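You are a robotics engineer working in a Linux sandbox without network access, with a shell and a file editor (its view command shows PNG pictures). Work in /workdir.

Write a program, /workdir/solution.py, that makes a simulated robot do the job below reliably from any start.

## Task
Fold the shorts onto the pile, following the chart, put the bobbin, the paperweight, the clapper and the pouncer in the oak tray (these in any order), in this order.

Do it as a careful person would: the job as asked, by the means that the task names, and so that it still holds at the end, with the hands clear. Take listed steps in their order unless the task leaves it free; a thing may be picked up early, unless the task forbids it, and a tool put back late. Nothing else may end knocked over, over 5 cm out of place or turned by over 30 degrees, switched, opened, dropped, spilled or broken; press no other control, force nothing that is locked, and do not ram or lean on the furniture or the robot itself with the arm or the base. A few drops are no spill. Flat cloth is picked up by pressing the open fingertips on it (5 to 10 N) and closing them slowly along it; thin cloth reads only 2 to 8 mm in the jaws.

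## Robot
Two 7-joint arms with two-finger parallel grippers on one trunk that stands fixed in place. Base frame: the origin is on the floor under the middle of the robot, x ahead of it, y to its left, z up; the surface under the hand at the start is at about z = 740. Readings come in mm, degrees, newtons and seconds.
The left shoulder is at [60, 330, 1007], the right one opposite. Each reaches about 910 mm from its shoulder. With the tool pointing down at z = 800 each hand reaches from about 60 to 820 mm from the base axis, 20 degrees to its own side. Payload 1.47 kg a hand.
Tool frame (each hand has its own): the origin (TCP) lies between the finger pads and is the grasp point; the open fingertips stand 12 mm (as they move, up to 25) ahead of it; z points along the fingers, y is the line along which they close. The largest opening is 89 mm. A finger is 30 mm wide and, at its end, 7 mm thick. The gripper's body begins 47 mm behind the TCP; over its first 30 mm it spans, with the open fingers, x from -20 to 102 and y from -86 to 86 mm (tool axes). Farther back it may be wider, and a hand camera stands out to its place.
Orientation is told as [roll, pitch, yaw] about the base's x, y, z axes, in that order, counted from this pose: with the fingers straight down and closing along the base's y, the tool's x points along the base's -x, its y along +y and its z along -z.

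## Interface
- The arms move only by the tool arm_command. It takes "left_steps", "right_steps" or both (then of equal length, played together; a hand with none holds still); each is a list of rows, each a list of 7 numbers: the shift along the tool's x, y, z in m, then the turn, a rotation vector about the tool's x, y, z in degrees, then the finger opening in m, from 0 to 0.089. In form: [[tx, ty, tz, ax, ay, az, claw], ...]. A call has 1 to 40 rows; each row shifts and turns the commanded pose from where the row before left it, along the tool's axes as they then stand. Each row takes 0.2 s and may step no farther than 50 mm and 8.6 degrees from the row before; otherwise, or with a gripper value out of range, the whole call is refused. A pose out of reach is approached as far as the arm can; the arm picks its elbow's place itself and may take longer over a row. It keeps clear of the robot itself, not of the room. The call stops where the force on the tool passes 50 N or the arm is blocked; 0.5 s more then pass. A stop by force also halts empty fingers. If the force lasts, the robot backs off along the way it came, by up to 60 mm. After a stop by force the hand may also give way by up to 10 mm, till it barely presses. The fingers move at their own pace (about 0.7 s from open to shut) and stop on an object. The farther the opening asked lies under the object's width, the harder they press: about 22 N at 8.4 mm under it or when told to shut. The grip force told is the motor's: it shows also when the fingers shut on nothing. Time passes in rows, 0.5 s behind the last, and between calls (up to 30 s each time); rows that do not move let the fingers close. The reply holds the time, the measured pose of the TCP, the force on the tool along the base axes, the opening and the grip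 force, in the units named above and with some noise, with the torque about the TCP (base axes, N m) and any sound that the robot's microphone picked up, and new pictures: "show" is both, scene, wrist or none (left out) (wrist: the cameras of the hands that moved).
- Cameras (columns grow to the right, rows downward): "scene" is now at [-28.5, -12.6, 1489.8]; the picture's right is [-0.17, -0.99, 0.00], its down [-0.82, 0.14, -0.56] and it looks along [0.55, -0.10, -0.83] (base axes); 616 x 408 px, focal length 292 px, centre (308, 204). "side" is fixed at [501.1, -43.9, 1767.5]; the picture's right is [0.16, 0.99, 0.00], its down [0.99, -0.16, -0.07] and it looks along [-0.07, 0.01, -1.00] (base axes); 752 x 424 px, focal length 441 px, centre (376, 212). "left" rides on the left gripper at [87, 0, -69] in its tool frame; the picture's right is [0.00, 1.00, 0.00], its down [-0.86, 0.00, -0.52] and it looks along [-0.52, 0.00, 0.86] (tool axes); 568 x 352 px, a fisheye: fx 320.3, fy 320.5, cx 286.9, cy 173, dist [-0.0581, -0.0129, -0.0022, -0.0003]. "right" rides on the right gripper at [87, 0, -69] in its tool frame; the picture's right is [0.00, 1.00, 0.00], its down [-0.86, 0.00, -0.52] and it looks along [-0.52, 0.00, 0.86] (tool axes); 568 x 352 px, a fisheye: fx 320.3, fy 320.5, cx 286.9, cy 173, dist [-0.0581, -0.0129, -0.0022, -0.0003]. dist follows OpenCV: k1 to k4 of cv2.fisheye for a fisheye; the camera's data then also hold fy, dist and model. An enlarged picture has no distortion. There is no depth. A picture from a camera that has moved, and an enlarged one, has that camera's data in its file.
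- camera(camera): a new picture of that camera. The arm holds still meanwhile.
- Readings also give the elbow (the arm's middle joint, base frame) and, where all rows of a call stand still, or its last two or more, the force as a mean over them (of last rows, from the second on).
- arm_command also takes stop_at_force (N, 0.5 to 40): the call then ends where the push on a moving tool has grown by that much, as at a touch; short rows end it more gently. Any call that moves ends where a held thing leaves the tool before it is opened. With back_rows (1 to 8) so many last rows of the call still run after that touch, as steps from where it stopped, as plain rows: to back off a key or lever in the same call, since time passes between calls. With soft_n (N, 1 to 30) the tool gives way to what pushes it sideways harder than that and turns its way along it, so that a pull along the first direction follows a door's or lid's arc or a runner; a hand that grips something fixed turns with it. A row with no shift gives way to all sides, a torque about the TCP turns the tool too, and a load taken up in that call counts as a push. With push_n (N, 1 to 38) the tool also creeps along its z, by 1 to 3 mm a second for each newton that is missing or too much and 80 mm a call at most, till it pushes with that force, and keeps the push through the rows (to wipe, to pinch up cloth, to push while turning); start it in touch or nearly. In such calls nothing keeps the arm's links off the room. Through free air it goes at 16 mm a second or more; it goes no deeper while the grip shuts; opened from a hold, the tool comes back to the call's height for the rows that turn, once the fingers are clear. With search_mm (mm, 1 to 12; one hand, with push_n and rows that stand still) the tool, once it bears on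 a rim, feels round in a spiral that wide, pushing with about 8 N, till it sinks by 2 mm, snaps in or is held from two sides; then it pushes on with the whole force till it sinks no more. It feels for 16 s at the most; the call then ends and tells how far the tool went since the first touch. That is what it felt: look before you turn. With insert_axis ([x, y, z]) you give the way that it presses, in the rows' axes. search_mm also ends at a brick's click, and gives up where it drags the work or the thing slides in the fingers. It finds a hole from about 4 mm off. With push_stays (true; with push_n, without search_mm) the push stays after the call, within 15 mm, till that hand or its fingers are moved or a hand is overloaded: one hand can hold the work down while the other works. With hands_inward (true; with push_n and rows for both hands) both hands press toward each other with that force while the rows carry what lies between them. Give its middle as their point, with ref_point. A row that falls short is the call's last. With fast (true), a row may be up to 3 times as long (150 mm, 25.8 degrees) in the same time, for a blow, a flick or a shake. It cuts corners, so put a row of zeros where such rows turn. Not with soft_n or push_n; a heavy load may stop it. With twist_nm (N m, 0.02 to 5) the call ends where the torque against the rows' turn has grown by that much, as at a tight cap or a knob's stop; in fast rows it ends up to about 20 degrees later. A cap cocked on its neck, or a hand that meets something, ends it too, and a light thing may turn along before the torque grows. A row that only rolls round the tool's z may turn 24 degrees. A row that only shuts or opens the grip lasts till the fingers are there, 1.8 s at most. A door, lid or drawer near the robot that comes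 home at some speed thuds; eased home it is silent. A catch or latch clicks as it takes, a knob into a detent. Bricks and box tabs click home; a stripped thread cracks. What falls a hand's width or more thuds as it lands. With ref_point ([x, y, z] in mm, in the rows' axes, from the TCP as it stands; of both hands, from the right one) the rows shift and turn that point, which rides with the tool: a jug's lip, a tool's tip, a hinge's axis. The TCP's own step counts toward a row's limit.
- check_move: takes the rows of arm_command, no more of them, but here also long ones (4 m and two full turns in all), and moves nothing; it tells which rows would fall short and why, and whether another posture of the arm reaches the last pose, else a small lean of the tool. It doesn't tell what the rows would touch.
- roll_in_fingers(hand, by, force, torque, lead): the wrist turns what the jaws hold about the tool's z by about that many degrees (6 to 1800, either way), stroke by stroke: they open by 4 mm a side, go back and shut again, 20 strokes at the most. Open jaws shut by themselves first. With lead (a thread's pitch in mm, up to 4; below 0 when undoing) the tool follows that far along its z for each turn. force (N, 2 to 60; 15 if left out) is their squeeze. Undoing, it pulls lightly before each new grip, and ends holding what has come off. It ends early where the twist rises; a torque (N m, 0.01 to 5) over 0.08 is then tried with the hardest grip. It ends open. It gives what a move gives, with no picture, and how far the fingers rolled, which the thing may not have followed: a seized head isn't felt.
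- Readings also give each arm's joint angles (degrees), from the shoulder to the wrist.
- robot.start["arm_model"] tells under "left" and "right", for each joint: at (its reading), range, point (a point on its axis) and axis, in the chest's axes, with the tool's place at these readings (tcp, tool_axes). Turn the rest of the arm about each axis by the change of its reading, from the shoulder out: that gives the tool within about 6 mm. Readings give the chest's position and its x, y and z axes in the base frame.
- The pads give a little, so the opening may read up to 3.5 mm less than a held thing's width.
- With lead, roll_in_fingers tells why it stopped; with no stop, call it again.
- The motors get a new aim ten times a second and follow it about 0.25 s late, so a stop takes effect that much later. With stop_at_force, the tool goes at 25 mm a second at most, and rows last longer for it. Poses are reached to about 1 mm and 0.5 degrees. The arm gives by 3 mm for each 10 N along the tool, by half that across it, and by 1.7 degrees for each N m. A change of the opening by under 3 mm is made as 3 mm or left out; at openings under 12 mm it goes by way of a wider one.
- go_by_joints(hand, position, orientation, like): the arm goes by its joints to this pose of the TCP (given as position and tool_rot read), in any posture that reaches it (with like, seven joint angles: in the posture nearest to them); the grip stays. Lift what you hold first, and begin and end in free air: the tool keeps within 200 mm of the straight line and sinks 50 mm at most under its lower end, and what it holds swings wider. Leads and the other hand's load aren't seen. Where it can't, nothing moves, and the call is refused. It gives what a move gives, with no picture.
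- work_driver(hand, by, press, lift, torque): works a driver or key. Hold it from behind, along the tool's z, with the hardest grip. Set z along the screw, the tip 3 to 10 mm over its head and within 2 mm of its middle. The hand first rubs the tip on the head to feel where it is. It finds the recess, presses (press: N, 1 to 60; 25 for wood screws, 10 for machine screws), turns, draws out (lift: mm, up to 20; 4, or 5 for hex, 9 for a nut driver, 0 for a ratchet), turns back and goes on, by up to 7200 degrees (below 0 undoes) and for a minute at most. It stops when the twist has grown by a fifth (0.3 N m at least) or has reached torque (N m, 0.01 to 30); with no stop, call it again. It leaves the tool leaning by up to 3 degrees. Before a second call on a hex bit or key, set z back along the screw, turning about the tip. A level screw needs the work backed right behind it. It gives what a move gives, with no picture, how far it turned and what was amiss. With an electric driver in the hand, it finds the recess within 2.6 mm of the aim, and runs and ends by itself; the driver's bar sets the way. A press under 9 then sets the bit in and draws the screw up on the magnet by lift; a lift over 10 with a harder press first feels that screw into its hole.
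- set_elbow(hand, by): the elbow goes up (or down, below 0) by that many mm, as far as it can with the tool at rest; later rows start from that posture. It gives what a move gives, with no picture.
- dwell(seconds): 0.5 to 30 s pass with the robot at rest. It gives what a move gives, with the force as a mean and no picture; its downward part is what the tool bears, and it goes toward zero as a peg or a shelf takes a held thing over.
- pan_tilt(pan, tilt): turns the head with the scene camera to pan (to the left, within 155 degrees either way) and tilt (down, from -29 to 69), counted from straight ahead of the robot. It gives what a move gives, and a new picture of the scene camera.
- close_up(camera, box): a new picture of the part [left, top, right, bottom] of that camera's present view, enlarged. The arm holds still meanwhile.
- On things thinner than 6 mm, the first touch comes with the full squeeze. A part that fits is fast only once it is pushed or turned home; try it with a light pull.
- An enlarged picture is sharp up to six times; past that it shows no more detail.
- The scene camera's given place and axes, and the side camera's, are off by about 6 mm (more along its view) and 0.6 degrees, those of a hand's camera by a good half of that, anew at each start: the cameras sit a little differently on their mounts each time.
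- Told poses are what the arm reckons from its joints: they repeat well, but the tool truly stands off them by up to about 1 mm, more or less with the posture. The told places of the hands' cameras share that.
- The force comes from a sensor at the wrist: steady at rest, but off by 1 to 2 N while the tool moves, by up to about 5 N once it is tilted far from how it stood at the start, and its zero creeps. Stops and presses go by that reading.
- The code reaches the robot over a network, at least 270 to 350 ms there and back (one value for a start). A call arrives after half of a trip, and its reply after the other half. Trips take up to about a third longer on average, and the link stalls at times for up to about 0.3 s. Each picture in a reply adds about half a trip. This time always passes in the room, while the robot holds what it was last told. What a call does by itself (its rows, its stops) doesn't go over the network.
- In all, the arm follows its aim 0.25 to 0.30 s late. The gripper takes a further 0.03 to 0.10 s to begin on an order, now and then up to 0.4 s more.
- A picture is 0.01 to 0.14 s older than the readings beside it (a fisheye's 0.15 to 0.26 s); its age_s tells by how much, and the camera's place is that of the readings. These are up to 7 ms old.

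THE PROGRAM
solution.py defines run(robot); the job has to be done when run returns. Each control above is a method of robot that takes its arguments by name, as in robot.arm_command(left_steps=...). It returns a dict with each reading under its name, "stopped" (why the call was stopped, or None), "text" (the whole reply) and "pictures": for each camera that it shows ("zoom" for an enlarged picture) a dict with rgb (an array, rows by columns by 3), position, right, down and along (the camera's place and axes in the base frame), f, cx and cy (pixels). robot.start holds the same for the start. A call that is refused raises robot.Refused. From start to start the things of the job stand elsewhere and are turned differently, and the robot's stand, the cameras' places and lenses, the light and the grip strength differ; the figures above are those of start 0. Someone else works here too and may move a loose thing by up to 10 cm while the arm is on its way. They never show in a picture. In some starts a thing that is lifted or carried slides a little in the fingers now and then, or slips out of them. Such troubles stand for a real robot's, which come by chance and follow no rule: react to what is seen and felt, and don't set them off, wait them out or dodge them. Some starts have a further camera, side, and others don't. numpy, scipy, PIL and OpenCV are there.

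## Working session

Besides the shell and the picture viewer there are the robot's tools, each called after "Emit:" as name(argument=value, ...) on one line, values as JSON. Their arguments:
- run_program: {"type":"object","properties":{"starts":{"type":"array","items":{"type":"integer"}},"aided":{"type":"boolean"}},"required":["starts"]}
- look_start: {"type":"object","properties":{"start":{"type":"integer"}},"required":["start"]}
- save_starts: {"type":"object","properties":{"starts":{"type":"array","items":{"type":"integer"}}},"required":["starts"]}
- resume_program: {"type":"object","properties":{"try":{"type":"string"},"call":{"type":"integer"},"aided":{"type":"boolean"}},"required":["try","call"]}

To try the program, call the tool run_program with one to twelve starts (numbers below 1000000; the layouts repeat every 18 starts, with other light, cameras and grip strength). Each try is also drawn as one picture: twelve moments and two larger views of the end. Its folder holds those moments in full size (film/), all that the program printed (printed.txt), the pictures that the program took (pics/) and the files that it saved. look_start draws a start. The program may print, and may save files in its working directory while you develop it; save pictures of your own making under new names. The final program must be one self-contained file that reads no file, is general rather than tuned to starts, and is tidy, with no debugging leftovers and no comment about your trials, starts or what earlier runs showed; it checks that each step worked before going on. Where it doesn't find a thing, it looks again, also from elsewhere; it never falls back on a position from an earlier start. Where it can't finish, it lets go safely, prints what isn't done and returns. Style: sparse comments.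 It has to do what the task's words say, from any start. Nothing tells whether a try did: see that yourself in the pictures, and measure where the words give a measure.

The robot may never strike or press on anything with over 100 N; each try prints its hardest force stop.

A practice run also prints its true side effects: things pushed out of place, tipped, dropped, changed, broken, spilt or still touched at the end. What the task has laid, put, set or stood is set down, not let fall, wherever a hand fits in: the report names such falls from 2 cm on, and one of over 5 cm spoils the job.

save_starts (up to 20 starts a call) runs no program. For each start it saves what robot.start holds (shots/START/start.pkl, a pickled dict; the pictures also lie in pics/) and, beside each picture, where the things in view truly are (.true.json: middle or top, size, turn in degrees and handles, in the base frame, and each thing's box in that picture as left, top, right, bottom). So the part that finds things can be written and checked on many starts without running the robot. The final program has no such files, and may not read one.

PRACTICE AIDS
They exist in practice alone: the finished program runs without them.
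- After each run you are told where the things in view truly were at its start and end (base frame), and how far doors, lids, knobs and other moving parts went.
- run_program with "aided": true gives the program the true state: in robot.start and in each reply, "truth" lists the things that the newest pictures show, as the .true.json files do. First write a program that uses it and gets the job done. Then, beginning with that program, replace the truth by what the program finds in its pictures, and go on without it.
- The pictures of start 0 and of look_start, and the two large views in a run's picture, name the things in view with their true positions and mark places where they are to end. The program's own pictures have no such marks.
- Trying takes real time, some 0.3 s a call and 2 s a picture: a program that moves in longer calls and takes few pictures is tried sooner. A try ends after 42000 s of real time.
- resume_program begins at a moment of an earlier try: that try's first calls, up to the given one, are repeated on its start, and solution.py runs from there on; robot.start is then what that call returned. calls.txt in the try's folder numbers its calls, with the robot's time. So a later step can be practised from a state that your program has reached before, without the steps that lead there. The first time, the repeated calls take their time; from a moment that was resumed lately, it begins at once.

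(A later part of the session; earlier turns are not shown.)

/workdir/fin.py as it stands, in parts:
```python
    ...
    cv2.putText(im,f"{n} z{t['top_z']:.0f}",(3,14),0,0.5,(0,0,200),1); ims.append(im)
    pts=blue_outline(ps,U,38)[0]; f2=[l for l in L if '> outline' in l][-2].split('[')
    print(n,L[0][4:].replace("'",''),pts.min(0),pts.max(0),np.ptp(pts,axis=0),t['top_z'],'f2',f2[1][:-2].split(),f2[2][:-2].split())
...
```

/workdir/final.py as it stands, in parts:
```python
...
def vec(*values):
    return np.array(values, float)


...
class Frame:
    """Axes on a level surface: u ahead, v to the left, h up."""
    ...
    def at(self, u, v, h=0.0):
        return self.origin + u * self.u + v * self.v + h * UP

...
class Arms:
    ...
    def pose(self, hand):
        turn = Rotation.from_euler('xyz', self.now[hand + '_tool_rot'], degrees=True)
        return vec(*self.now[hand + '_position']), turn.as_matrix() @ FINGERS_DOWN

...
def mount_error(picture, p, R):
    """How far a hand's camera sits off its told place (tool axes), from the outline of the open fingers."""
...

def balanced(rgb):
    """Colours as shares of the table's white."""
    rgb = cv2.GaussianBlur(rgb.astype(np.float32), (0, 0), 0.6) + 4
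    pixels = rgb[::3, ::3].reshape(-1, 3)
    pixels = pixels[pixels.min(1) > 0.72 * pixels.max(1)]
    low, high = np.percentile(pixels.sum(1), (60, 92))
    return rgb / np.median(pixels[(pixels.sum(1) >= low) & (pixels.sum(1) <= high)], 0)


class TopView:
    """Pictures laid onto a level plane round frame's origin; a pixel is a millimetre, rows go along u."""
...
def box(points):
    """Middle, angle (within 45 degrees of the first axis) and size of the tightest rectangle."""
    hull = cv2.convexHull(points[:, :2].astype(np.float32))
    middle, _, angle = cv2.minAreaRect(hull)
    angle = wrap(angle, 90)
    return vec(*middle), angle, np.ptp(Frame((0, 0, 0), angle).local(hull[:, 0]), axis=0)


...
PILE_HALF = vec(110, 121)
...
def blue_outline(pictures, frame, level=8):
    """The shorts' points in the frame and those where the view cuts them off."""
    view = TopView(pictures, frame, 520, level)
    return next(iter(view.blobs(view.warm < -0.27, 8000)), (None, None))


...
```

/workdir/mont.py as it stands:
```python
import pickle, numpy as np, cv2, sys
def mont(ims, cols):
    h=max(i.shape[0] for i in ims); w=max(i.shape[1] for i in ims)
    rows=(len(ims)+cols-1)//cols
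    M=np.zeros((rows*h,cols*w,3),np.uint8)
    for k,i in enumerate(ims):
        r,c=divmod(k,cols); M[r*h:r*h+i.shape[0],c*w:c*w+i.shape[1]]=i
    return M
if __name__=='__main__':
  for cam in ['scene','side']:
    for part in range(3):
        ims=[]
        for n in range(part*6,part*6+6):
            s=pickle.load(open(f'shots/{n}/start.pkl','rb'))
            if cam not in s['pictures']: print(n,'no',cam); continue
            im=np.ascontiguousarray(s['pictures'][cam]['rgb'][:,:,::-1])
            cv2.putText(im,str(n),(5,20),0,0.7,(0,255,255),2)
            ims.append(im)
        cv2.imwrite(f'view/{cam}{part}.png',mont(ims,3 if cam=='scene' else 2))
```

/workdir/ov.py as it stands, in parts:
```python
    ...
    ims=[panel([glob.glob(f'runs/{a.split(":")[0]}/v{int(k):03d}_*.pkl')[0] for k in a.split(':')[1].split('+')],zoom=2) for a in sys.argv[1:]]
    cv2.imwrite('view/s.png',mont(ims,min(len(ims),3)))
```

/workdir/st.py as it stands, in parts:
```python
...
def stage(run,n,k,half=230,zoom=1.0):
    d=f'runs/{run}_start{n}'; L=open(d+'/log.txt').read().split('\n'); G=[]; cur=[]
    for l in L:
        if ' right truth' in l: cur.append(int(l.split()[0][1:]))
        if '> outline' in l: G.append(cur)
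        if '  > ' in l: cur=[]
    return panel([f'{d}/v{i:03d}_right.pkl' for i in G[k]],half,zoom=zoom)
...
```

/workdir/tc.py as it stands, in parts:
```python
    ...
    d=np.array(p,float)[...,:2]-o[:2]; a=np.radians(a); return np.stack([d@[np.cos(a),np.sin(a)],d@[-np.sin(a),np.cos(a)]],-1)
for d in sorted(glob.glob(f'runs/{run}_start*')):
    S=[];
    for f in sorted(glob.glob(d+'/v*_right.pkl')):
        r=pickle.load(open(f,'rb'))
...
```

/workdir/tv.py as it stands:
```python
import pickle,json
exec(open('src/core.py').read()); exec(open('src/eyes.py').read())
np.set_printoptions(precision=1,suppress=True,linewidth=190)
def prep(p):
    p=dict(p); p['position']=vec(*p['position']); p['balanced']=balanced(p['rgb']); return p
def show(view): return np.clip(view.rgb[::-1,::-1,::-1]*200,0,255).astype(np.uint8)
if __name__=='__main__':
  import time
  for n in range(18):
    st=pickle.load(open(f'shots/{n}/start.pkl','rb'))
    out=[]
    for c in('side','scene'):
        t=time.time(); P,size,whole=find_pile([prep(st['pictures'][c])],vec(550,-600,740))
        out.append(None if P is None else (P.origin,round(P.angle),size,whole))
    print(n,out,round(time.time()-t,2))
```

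View /workdir/runs/028_start116/film.png

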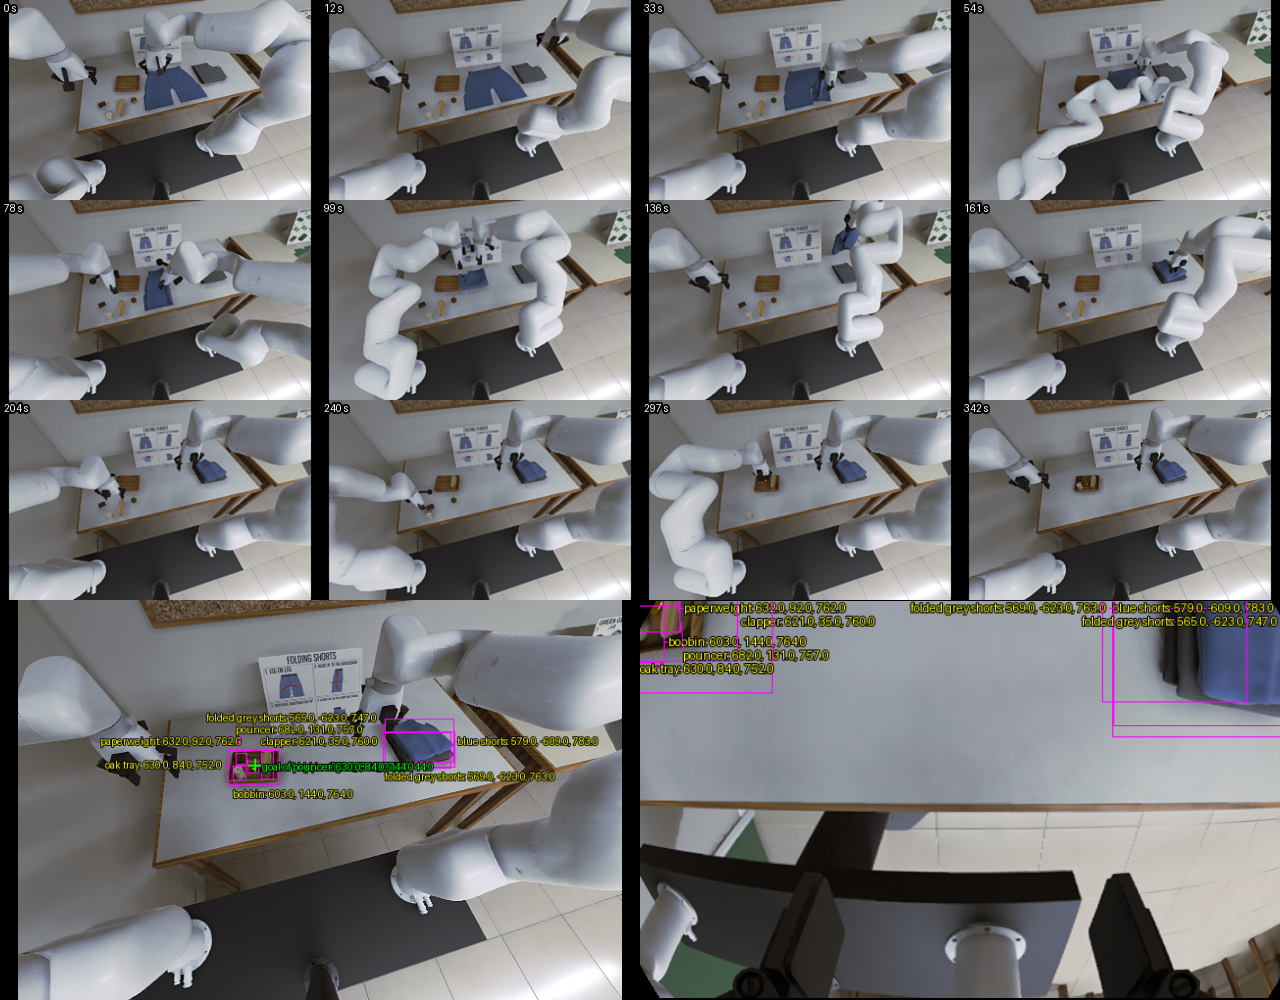

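```bash
cd /workdir && cat ov.py; ls shots | head -30; cat > ufin.py <<'E'
import sys,glob,json,pickle,os
import numpy as np, cv2
from PIL import Image
from final import *
from ov import mont
run=sys.argv[1]
def pile_truth(l):
    for d in sorted(glob.glob('runs/0*_start*'))[::-1]:
        if int(d.split('start')[-1])%18==l:
            for f in sorted(glob.glob(d+'/v*_right.pkl'))[:1]:
                T=sorted([t for t in pickle.load(open(f,'rb')).get('truth',[]) if 'grey' in t['name']],key=lambda t:-t['centre'][2])
                if T: return T[0]
CT=np.array([[0,1,0],[-0.8551,0,-0.5184],[-0.5184,0,0.8551]])
def load(f):
    p=json.load(open(f)); p['rgb']=np.array(Image.open(f[:-4]+'png').convert('RGB')); p['position']=np.array(p['position']); p['balanced']=balanced(p['rgb'])
    R=np.array([p['right'],p['down'],p['along']]).T@CT
    return p,p['position']-R@vec(87,0,-69),R
ims=[]
for n in sys.argv[2:] or sorted((d.split('start')[-1] for d in glob.glob(f'runs/{run}_start*')),key=int):
    d=f'runs/{run}_start{n}'; fs=sorted(glob.glob(d+'/pics/*_right.json'))[1:]
    errs=[e for e,c in (mount_error(*load(f)) for f in fs[:3]) if c>0.35]
    T=pile_truth(int(n)%18); U=Frame(vec(*T['centre'][:2],740),T['yaw']+90)
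    p,_,R=load(fs[-1]); p['position']+=R@np.median(errs,0)
    v=TopView([p],U,160,42)
    im=np.clip(v.rgb[::-1,::-1,::-1]**0.75*300,0,255).astype(np.uint8).copy()
    cv2.rectangle(im,(160-121,160-110),(160+121,160+110),(0,0,255),1)
    cv2.putText(im,f"{n} L{int(n)%18}",(3,14),0,0.5,(0,0,200),1); ims.append(im)
    pts=blue_outline([p],U,38)[0]
    print(n,'edges',pts.min(0)+PILE_HALF,pts.max(0)-PILE_HALF,'size',np.ptp(pts,axis=0),np.ptp(pts,axis=0)-(219,242),'box',box(pts)[2].round(),round(box(pts)[1],1), T['centre'],T['yaw'])
cv2.imwrite('view/s.png',mont(ims,4))
E
python3 ufin.py 028
```

```text
import sys,glob
from tv import *
from mont import mont
def pic(f):
    r=pickle.load(open(f,'rb')); c=f.split('_')[-1][:-4]; p=prep(r['pictures'][c])
    if c in HANDS:
        R=Rotation.from_euler('xyz',r[c+'_tool_rot'],degrees=True).as_matrix()@FINGERS_DOWN
        if r[c+'_grip_width']>88:
            e,k=mount_error(p,vec(*r[c+'_position']),R); p['position']=p['position']+R@e
    return p,r
def panel(fs,half=220,centre=None,h=8,zoom=1.5,ang=0):
    P=[pic(f) for f in fs]; t=[t for t in P[-1][1].get('truth',[]) if t['name']=='blue shorts']
    c=vec(*(centre if centre is not None else t[0]['centre'][:2]),740)
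    v=TopView([p for p,_ in P],Frame(c,ang),half,h); im=np.clip(v.rgb[::-1,::-1,::-1]**0.8*235,0,255).astype(np.uint8)
    im=cv2.resize(im,None,fx=zoom,fy=zoom,interpolation=cv2.INTER_CUBIC)
    for q in (t[0]['own_corners']+[t[0]['neck']] if t else []):
        u,w=v.frame.local(q); cv2.circle(im,(int((half-w)*zoom),int((half-u)*zoom)),3,(0,0,255),1)
    return im
if __name__=='__main__':
    ims=[panel([glob.glob(f'runs/{a.split(":")[0]}/v{int(k):03d}_*.pkl')[0] for k in a.split(':')[1].split('+')],zoom=2) for a in sys.argv[1:]]
    cv2.imwrite('view/s.png',mont(ims,min(len(ims),3)))
0
1
10
11
12
13
14
15
16
17
2
3
4
5
6
7
8
9
108 edges [-4.  8.] [-9. -5.] size [215. 229.] [ -4. -13.] box [215. 229.] -0.5 [497.0, -600.0, 763.0] -100.0
109 edges [-7.  9.] [-11.  10.] size [216. 243.] [-3.  1.] box [218. 239.] -4.1 [472.0, -652.0, 763.0] -73.0
110 edges [2. 9.] [ 4. -4.] size [222. 229.] [  3. -13.] box [222. 229.] 0.0 [594.0, -664.0, 763.0] -87.0
111 edges [-1. 12.] [ 5. -1.] size [226. 229.] [  7. -13.] box [224. 228.] 3.1 [415.0, -662.0, 763.0] -99.0
112 edges [-3. 20.] [ 5. -2.] size [228. 220.] [  9. -22.] box [223. 218.] 4.4 [706.0, -669.0, 763.0] -120.0
113 edges [-4. 14.] [-1. -6.] size [223. 222.] [  4. -20.] box [223. 222.] 0.0 [535.0, -554.0, 763.0] -87.0
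114 edges [-1. 15.] [ 8. -1.] size [229. 226.] [ 10. -16.] box [227. 225.] -1.7 [490.0, -506.0, 763.0] -81.0
115 edges [ 6. 15.] [6. 4.] size [220. 231.] [  1. -11.] box [222. 227.] -2.7 [615.0, -659.0, 763.0] -93.0
116 edges [ 8. 21.] [17.  0.] size [229. 221.] [ 10. -21.] box [229. 209.] 5.0 [569.0, -623.0, 763.0] -88.0
117 edges [ 4. 21.] [ 5. 12.] size [221. 233.] [ 2. -9.] box [221. 233.] 0.0 [624.0, -669.0, 763.0] -62.0
118 edges [-7. 10.] [ 0. -3.] size [227. 229.] [  8. -13.] box [223. 231.] 3.8 [400.0, -672.0, 763.0] -87.0
119 edges [-4. 10.] [-5. -4.] size [219. 228.] [  0. -14.] box [212. 223.] -4.1 [545.0, -664.0, 763.0] -92.0
```

View /workdir/view/s.png

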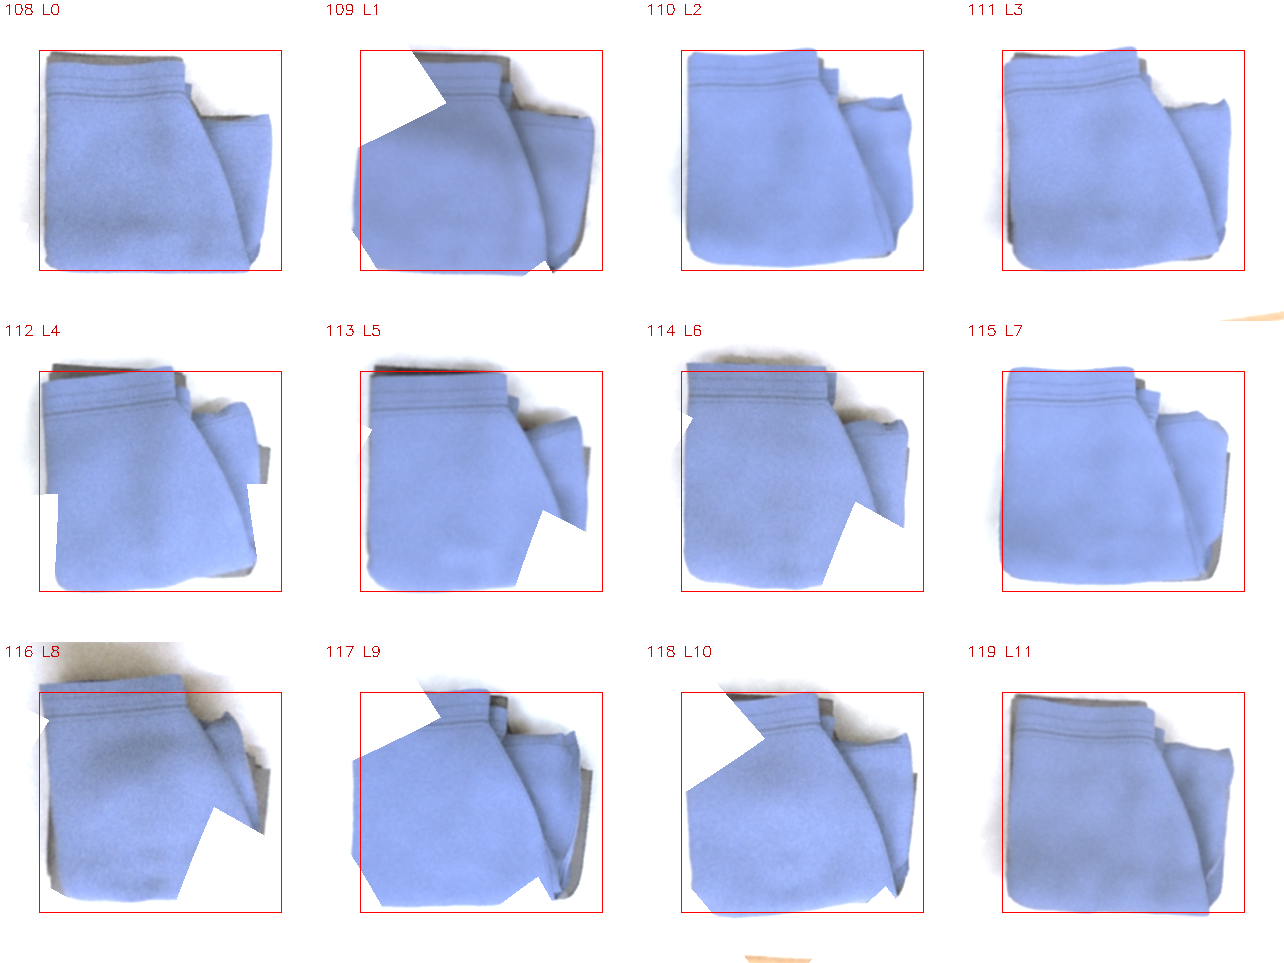

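```bash
cd /workdir && python3 - <<'E'
s=open('ufin.py').read()
s=s.replace("""    p,_,R=load(fs[-1]); p['position']+=R@np.median(errs,0)
    v=TopView([p],U,160,42)""","""    ps=[]; last=None
    for f in fs[::-1]:
        k=int(os.path.basename(f)[:3])
        if last is not None and last-k>3: break
        last=k; p,_,R=load(f); p['position']+=R@np.median(errs,0); ps.append(p)
    v=TopView(ps,U,160,42)""").replace("blue_outline([p],U,38)","blue_outline(ps,U,38)")
open('ufin.py','w').write(s)
E
python3 ufin.py 028; cp view/s.png view/s1.png; ls runs/028_start116/pics/*_right.png | xargs -n1 basename | tr '\n' ' '; python3 - <<'E'
import glob,cv2
from mont import mont
fs=sorted(glob.glob('/workdir/runs/028_start116/pics/*_right.png'))[-12:]
ims=[]
for f in fs:
    im=cv2.imread(f); im=cv2.convertScaleAbs(im,alpha=1.4); cv2.putText(im,f[-13:],(3,14),0,0.5,(0,0,255),1); ims.append(im)
cv2.imwrite('/workdir/view/s2.png',mont(ims,3))
E
```

```text
108 edges [-4.  8.] [-9. -5.] size [215. 229.] [ -4. -13.] box [215. 229.] -0.5 [497.0, -600.0, 763.0] -100.0
109 edges [-6.  9.] [-6.  4.] size [220. 237.] [ 1. -5.] box [217. 233.] -2.7 [472.0, -652.0, 763.0] -73.0
110 edges [2. 9.] [ 4. -4.] size [222. 229.] [  3. -13.] box [222. 229.] 0.0 [594.0, -664.0, 763.0] -87.0
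111 edges [-1. 12.] [ 5. -1.] size [226. 229.] [  7. -13.] box [224. 228.] 3.1 [415.0, -662.0, 763.0] -99.0
112 edges [ 0. 17.] [ 5. -2.] size [225. 223.] [  6. -19.] box [221. 220.] 4.1 [706.0, -669.0, 763.0] -120.0
113 edges [ 0. 14.] [-1. -6.] size [219. 222.] [  0. -20.] box [219. 222.] 0.0 [535.0, -554.0, 763.0] -87.0
114 edges [ 5. 15.] [ 8. -3.] size [223. 224.] [  4. -18.] box [222. 223.] -0.9 [490.0, -506.0, 763.0] -81.0
115 edges [ 6. 15.] [6. 4.] size [220. 231.] [  1. -11.] box [222. 227.] -2.7 [615.0, -659.0, 763.0] -93.0
116 edges [ 9. 17.] [17.  0.] size [228. 225.] [  9. -17.] box [227. 208.] 5.6 [569.0, -623.0, 763.0] -88.0
117 edges [ 5. 21.] [5. 8.] size [220. 229.] [  1. -13.] box [220. 228.] 0.6 [624.0, -669.0, 763.0] -62.0
118 edges [-6. 10.] [ 0. -2.] size [226. 230.] [  7. -12.] box [222. 226.] 3.6 [400.0, -672.0, 763.0] -87.0
119 edges [-4. 10.] [-5. -4.] size [219. 228.] [  0. -14.] box [212. 223.] -4.1 [545.0, -664.0, 763.0] -92.0
000_right.png 006_right.png 009_right.png 012_right.png 015_right.png 025_right.png 028_right.png 030_right.png 047_right.png 049_right.png 069_right.png 072_right.png 074_right.png 086_right.png 088_right.png 106_right.png 109_right.png 
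```

View /workdir/view/s1.png

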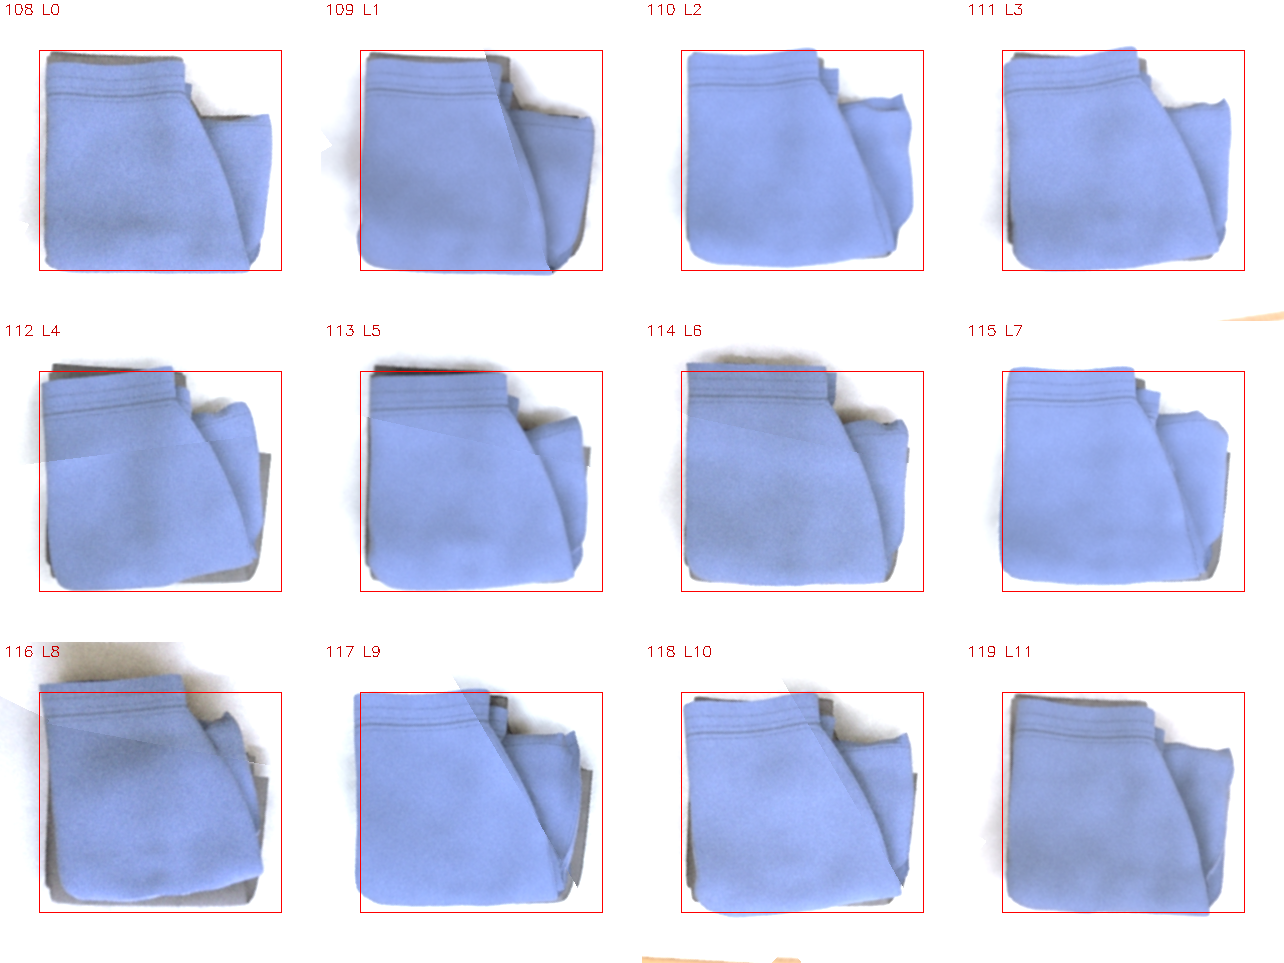

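View /workdir/view/s2.png

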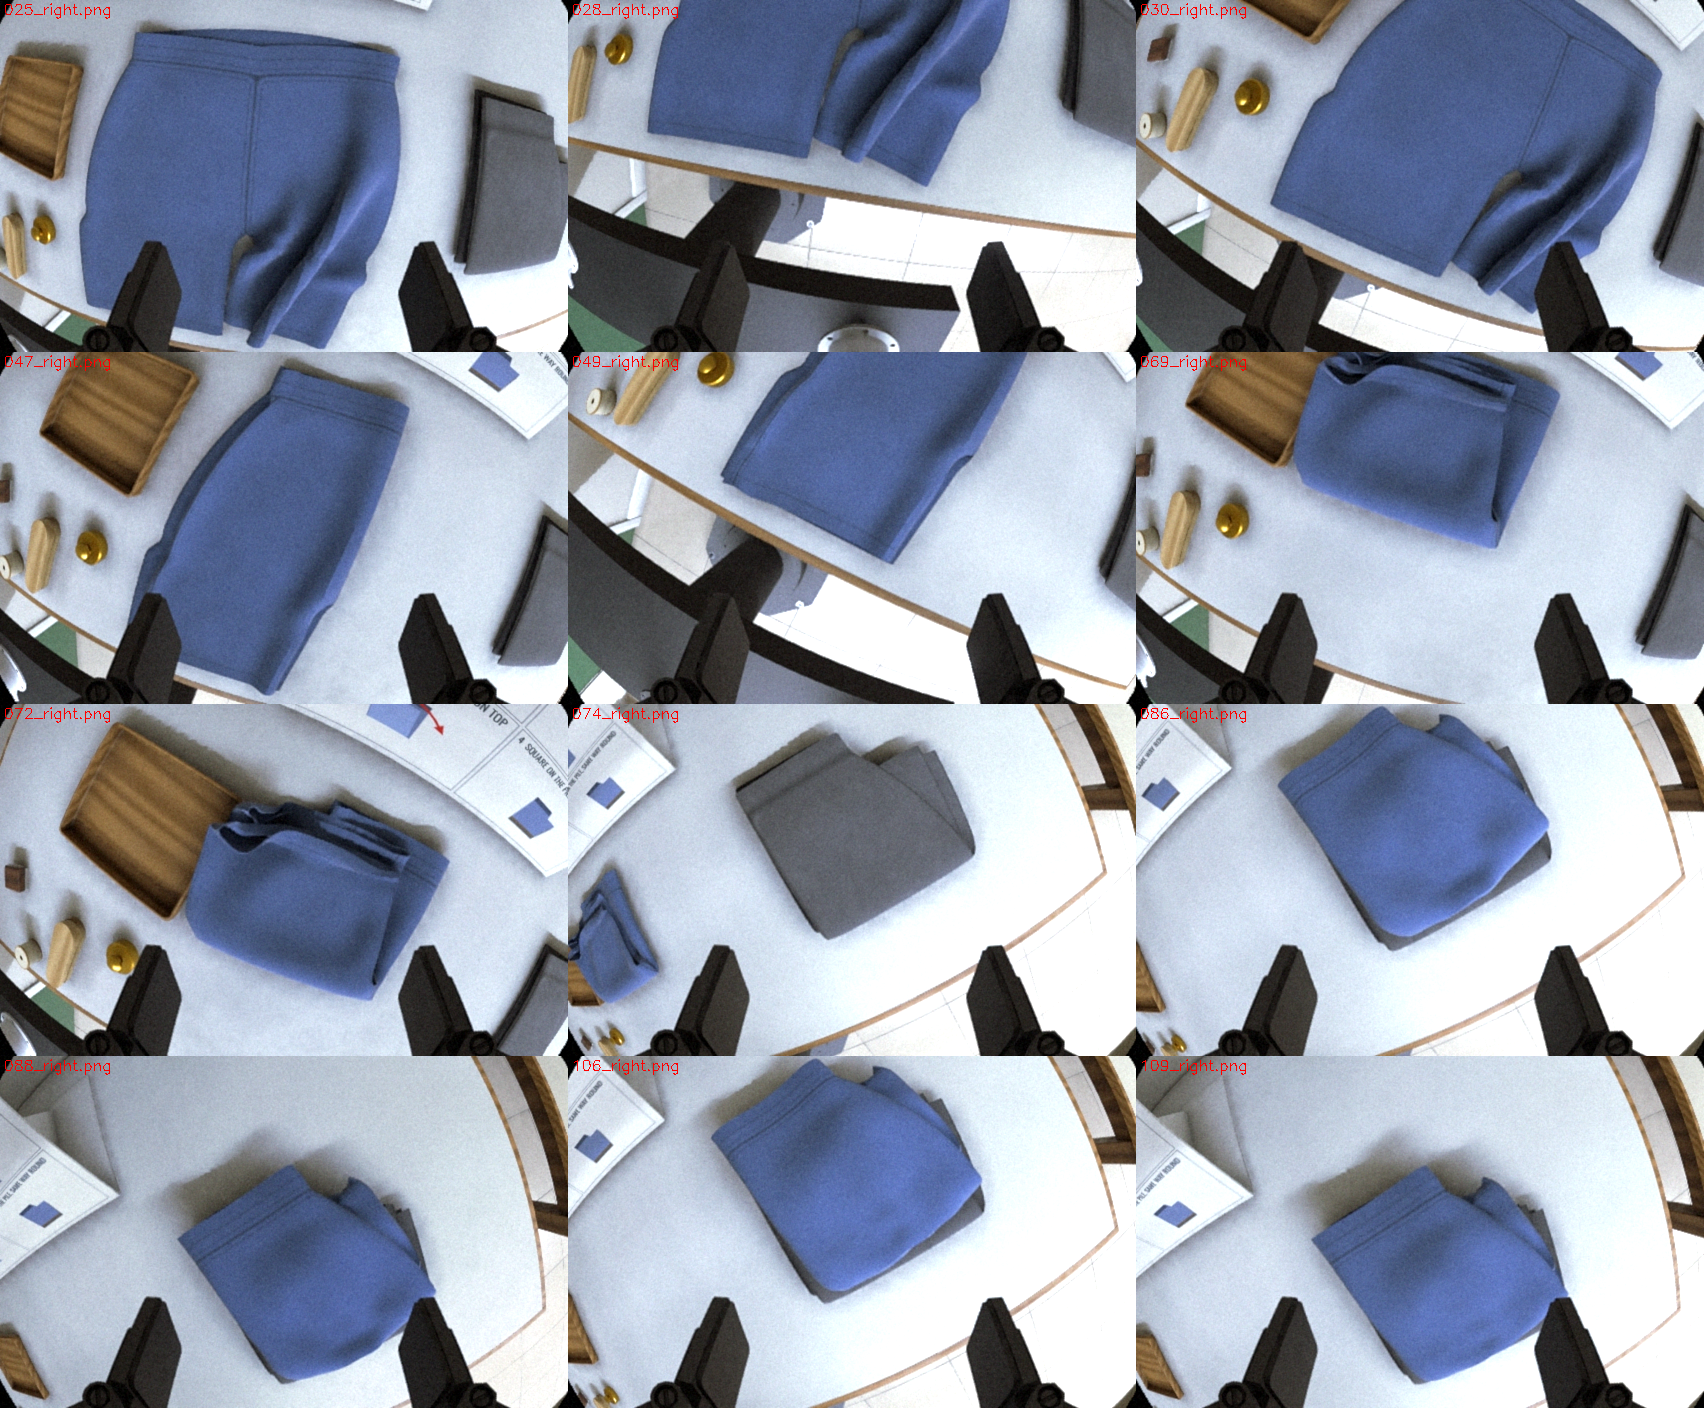

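```bash
cd /workdir && cat > ufold.py <<'E'
import sys
exec(open('ufin.py').read().split('ims=[]')[0])
ims=[]
for n in sys.argv[2:] or sorted((d.split('start')[-1] for d in glob.glob(f'runs/{run}_start*')),key=int):
    d=f'runs/{run}_start{n}'; fs=sorted(glob.glob(d+'/pics/*_right.json'))[1:]
    errs=[e for e,c in (mount_error(*load(f)) for f in fs[:3]) if c>0.35]
    groups=[]; last=-9
    for f in fs:
        k=int(os.path.basename(f)[:3]); p,_,R=load(f); p['position']+=R@np.median(errs,0)
        if k-last>3: groups.append([])
        groups[-1].append(p); last=k
    for g in groups[-4:-2]:
        g=[p for p in g if p['position'][1]>-400]
        if not g: continue
        F=Frame(vec(500,-150,740),0); pts=blue_outline(g,F,10)[0]; c=(pts.min(0)+pts.max(0))/2
        v=TopView(g,Frame(F.at(*c),0),200,10)
        im=np.clip(v.rgb[::-1,::-1,::-1]**0.75*280,0,255).astype(np.uint8)[:,40:-40].copy()
        cv2.putText(im,f"{n} L{int(n)%18} {np.ptp(pts,axis=0)}",(3,14),0,0.5,(0,0,200),1); ims.append(im)
cv2.imwrite('view/s.png',mont(ims,6))
E
python3 ufold.py 028
```

```text
(no output)
```

View /workdir/view/s.png

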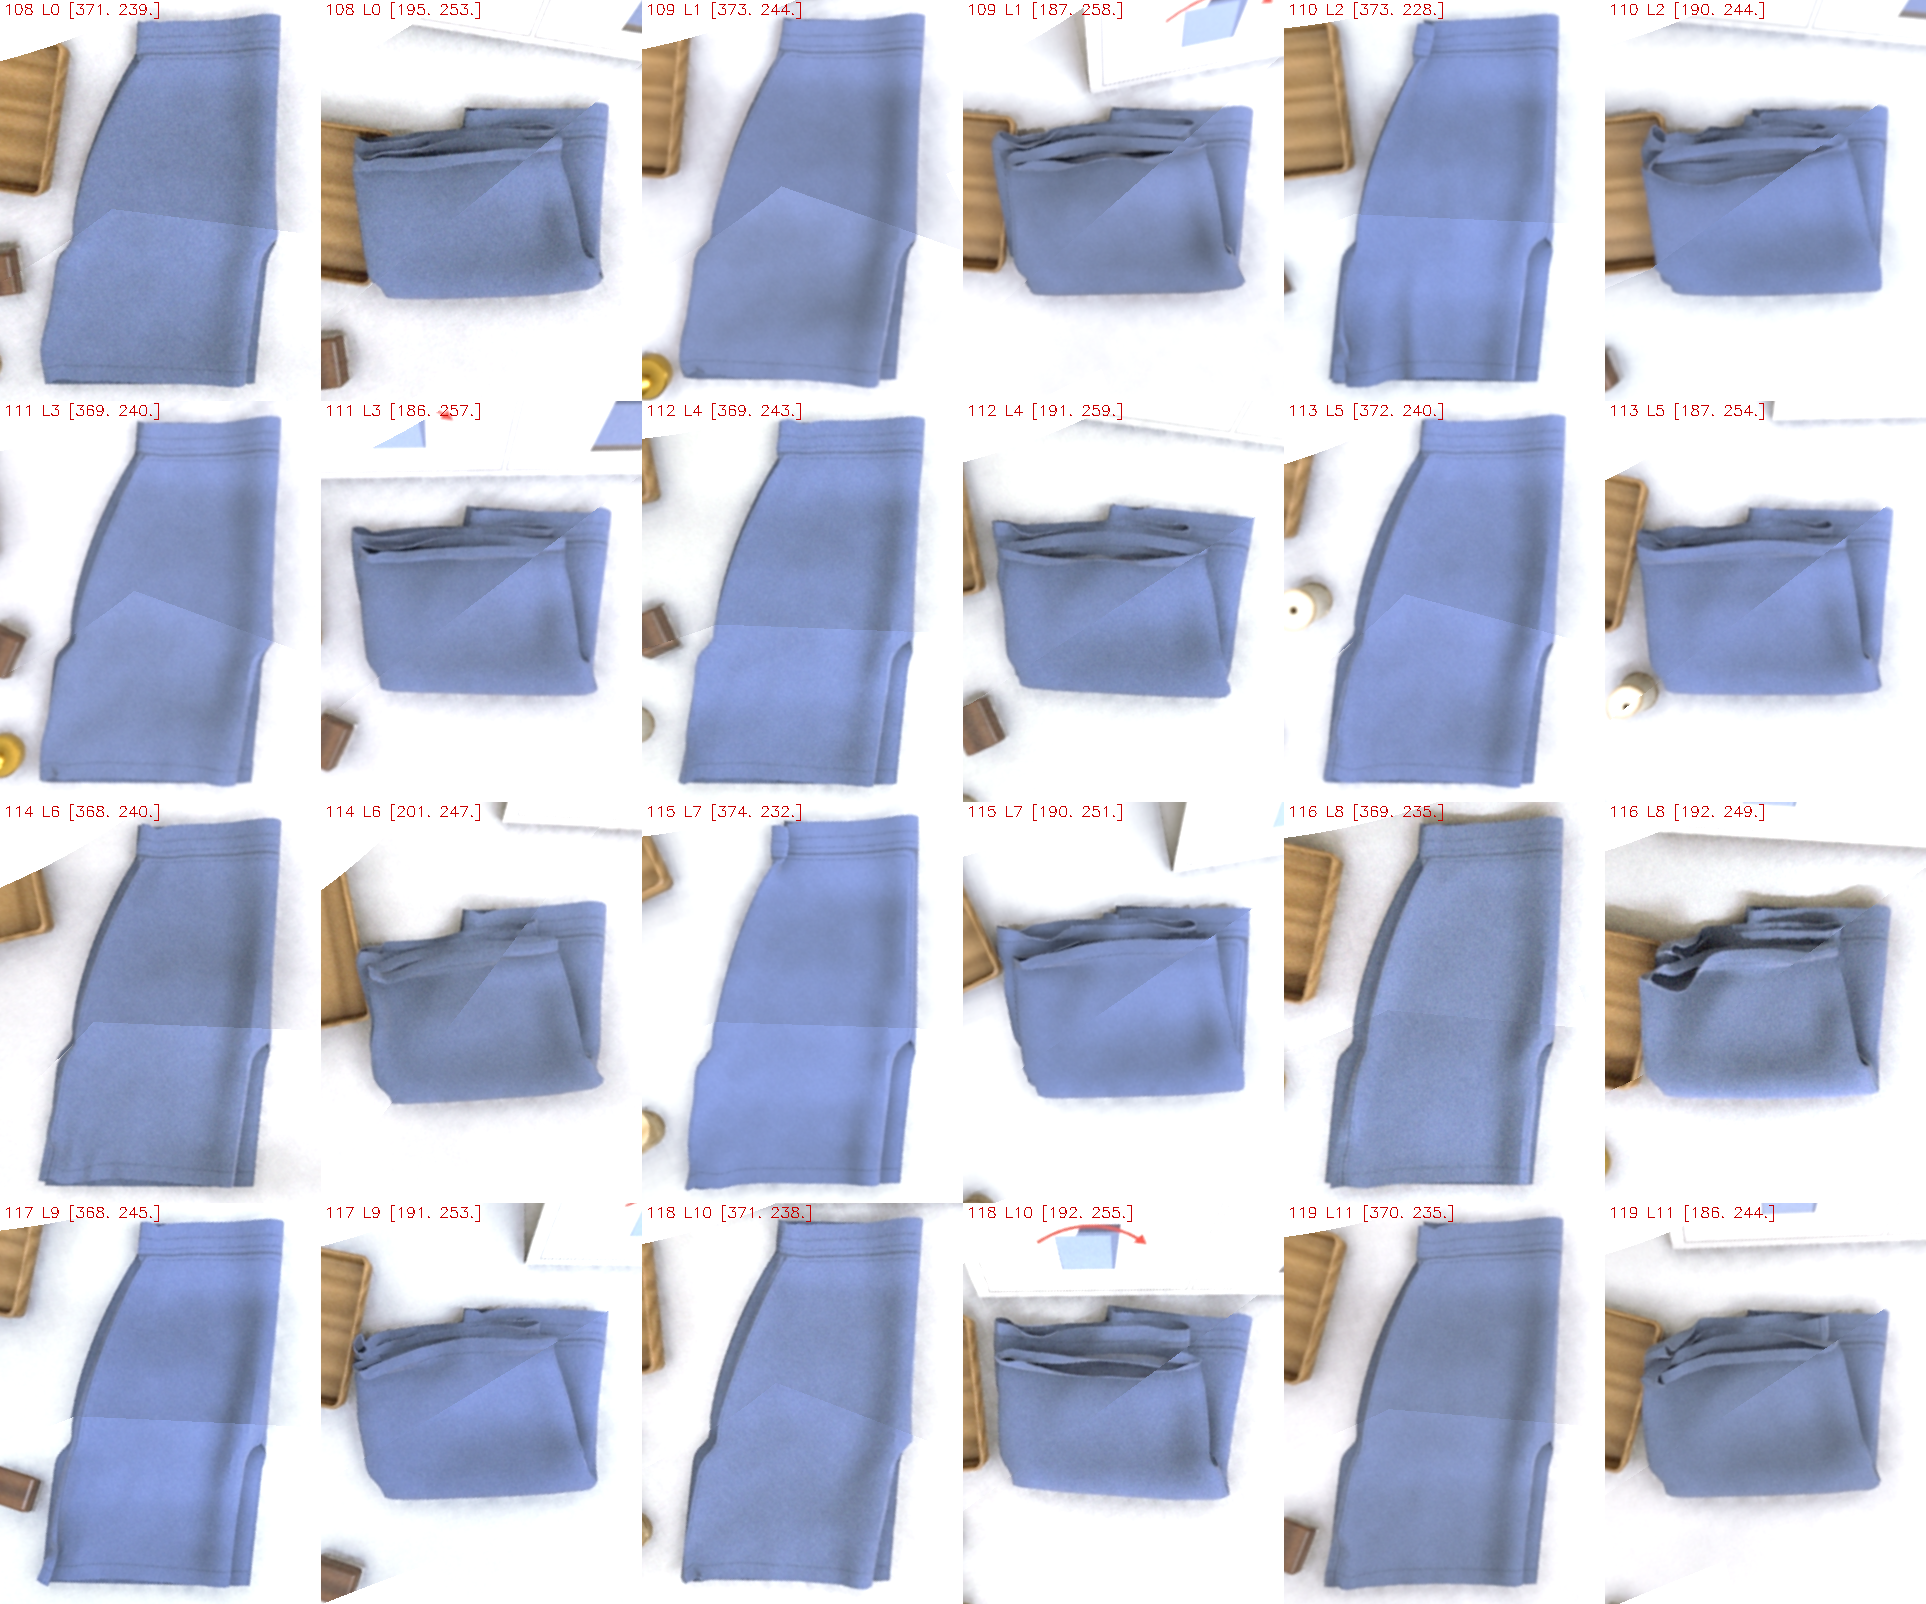

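```bash
cd /workdir && for r in 021 022 023 024 025 026 027; do echo $r $(ls -d runs/${r}_start* | sed 's/.*start//' | sort -n | awk '{printf "%s(L%d) ",$1,$1%18}') $(grep -h "^FLARE" $(ls -d runs/${r}_start*|head -1)/solution.py | cut -c1-14); done; python3 fin.py 024 | cut -c1-150; cp view/s.png view/s1.png; python3 fin.py 025 | cut -c1-150; python3 -c "
import cv2,numpy as np
cv2.imwrite('view/s.png',np.vstack([cv2.imread('view/s1.png'),cv2.imread('view/s.png')]))"
```

```text
021 36(L0) 37(L1) 38(L2) 39(L3) 41(L5) 42(L6) 44(L8) 47(L11) 48(L12) 49(L13)
022 36(L0) 37(L1) 38(L2) 39(L3) 43(L7) 48(L12) 50(L14) 51(L15)
023 26(L8) 30(L12) 31(L13) 32(L14) 34(L16) 35(L17) 40(L4) 54(L0) 55(L1) 56(L2) 57(L3) 59(L5)
024 26(L8) 32(L14) 40(L4) 56(L2) 57(L3) 61(L7) 64(L10) 65(L11) FLARE = 16.0
025 26(L8) 32(L14) 40(L4) 52(L16) 56(L2) 61(L7) 65(L11) 69(L15) FLARE = 16.0
026 69(L15) 72(L0) 74(L2) 77(L5) 87(L15) FLARE = 16.0
027 72(L0) 74(L2) 77(L5) FLARE = 16.0
26 None [-107. -101.] [117. 125.] [224. 226.] 801.0 f2 ['-109.', '-106.'] ['114.', '121.']
32 None [-107. -103.] [116. 130.] [223. 233.] 804.0 f2 ['-106.', '-108.'] ['111.', '126.']
40 None [-109. -102.] [109. 115.] [218. 217.] 809.0 f2 ['-112.', '-106.'] ['109.', '115.']
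56 None [-106. -109.] [108. 115.] [214. 224.] 805.0 f2 ['-104.', '-109.'] ['108.', '116.']
57 None [-108. -107.] [112. 128.] [220. 235.] 809.0 f2 ['-107.', '-109.'] ['111.', '126.']
61 None [-119. -102.] [107. 121.] [226. 223.] 807.0 f2 ['-118.', '-106.'] ['105.', '116.']
64 None [-106. -107.] [118. 124.] [224. 231.] 804.0 f2 ['-109.', '-110.'] ['113.', '122.']
65 None [-207.  260.] [143. 520.] [350. 260.] 775.0 f2 ['-14.', '-162.'] ['364.', '237.']
26 {HEM_N: 4} [-111. -109.] [110. 116.] [221. 225.] 810.0 f2 ['-111.', '-109.'] ['109.', '114.']
32 {} [-103. -100.] [125. 132.] [228. 232.] 799.0 f2 ['-104.', '-106.'] ['123.', '131.']
40 {} [-112. -105.] [104. 128.] [216. 233.] 805.0 f2 ['-112.', '-102.'] ['101.', '124.']
52 {} [-108. -106.] [117. 125.] [225. 231.] 802.0 f2 ['-110.', '-109.'] ['114.', '124.']
56 {HEM_N: 4} [-115. -111.] [102. 112.] [217. 223.] 805.0 f2 ['-115.', '-115.'] ['100.', '111.']
61 {HEM_N: 4} [-118. -107.] [101. 130.] [219. 237.] 803.0 f2 ['-117.', '-111.'] ['99.', '126.']
65 {} [-111. -108.] [114. 125.] [225. 233.] 806.0 f2 ['-110.', '-109.'] ['114.', '122.']
69 {HEM_N: 4} [-235.  334.] [100. 520.] [335. 186.] 797.0 f2 ['-8.', '-128.'] ['365.', '239.']
```

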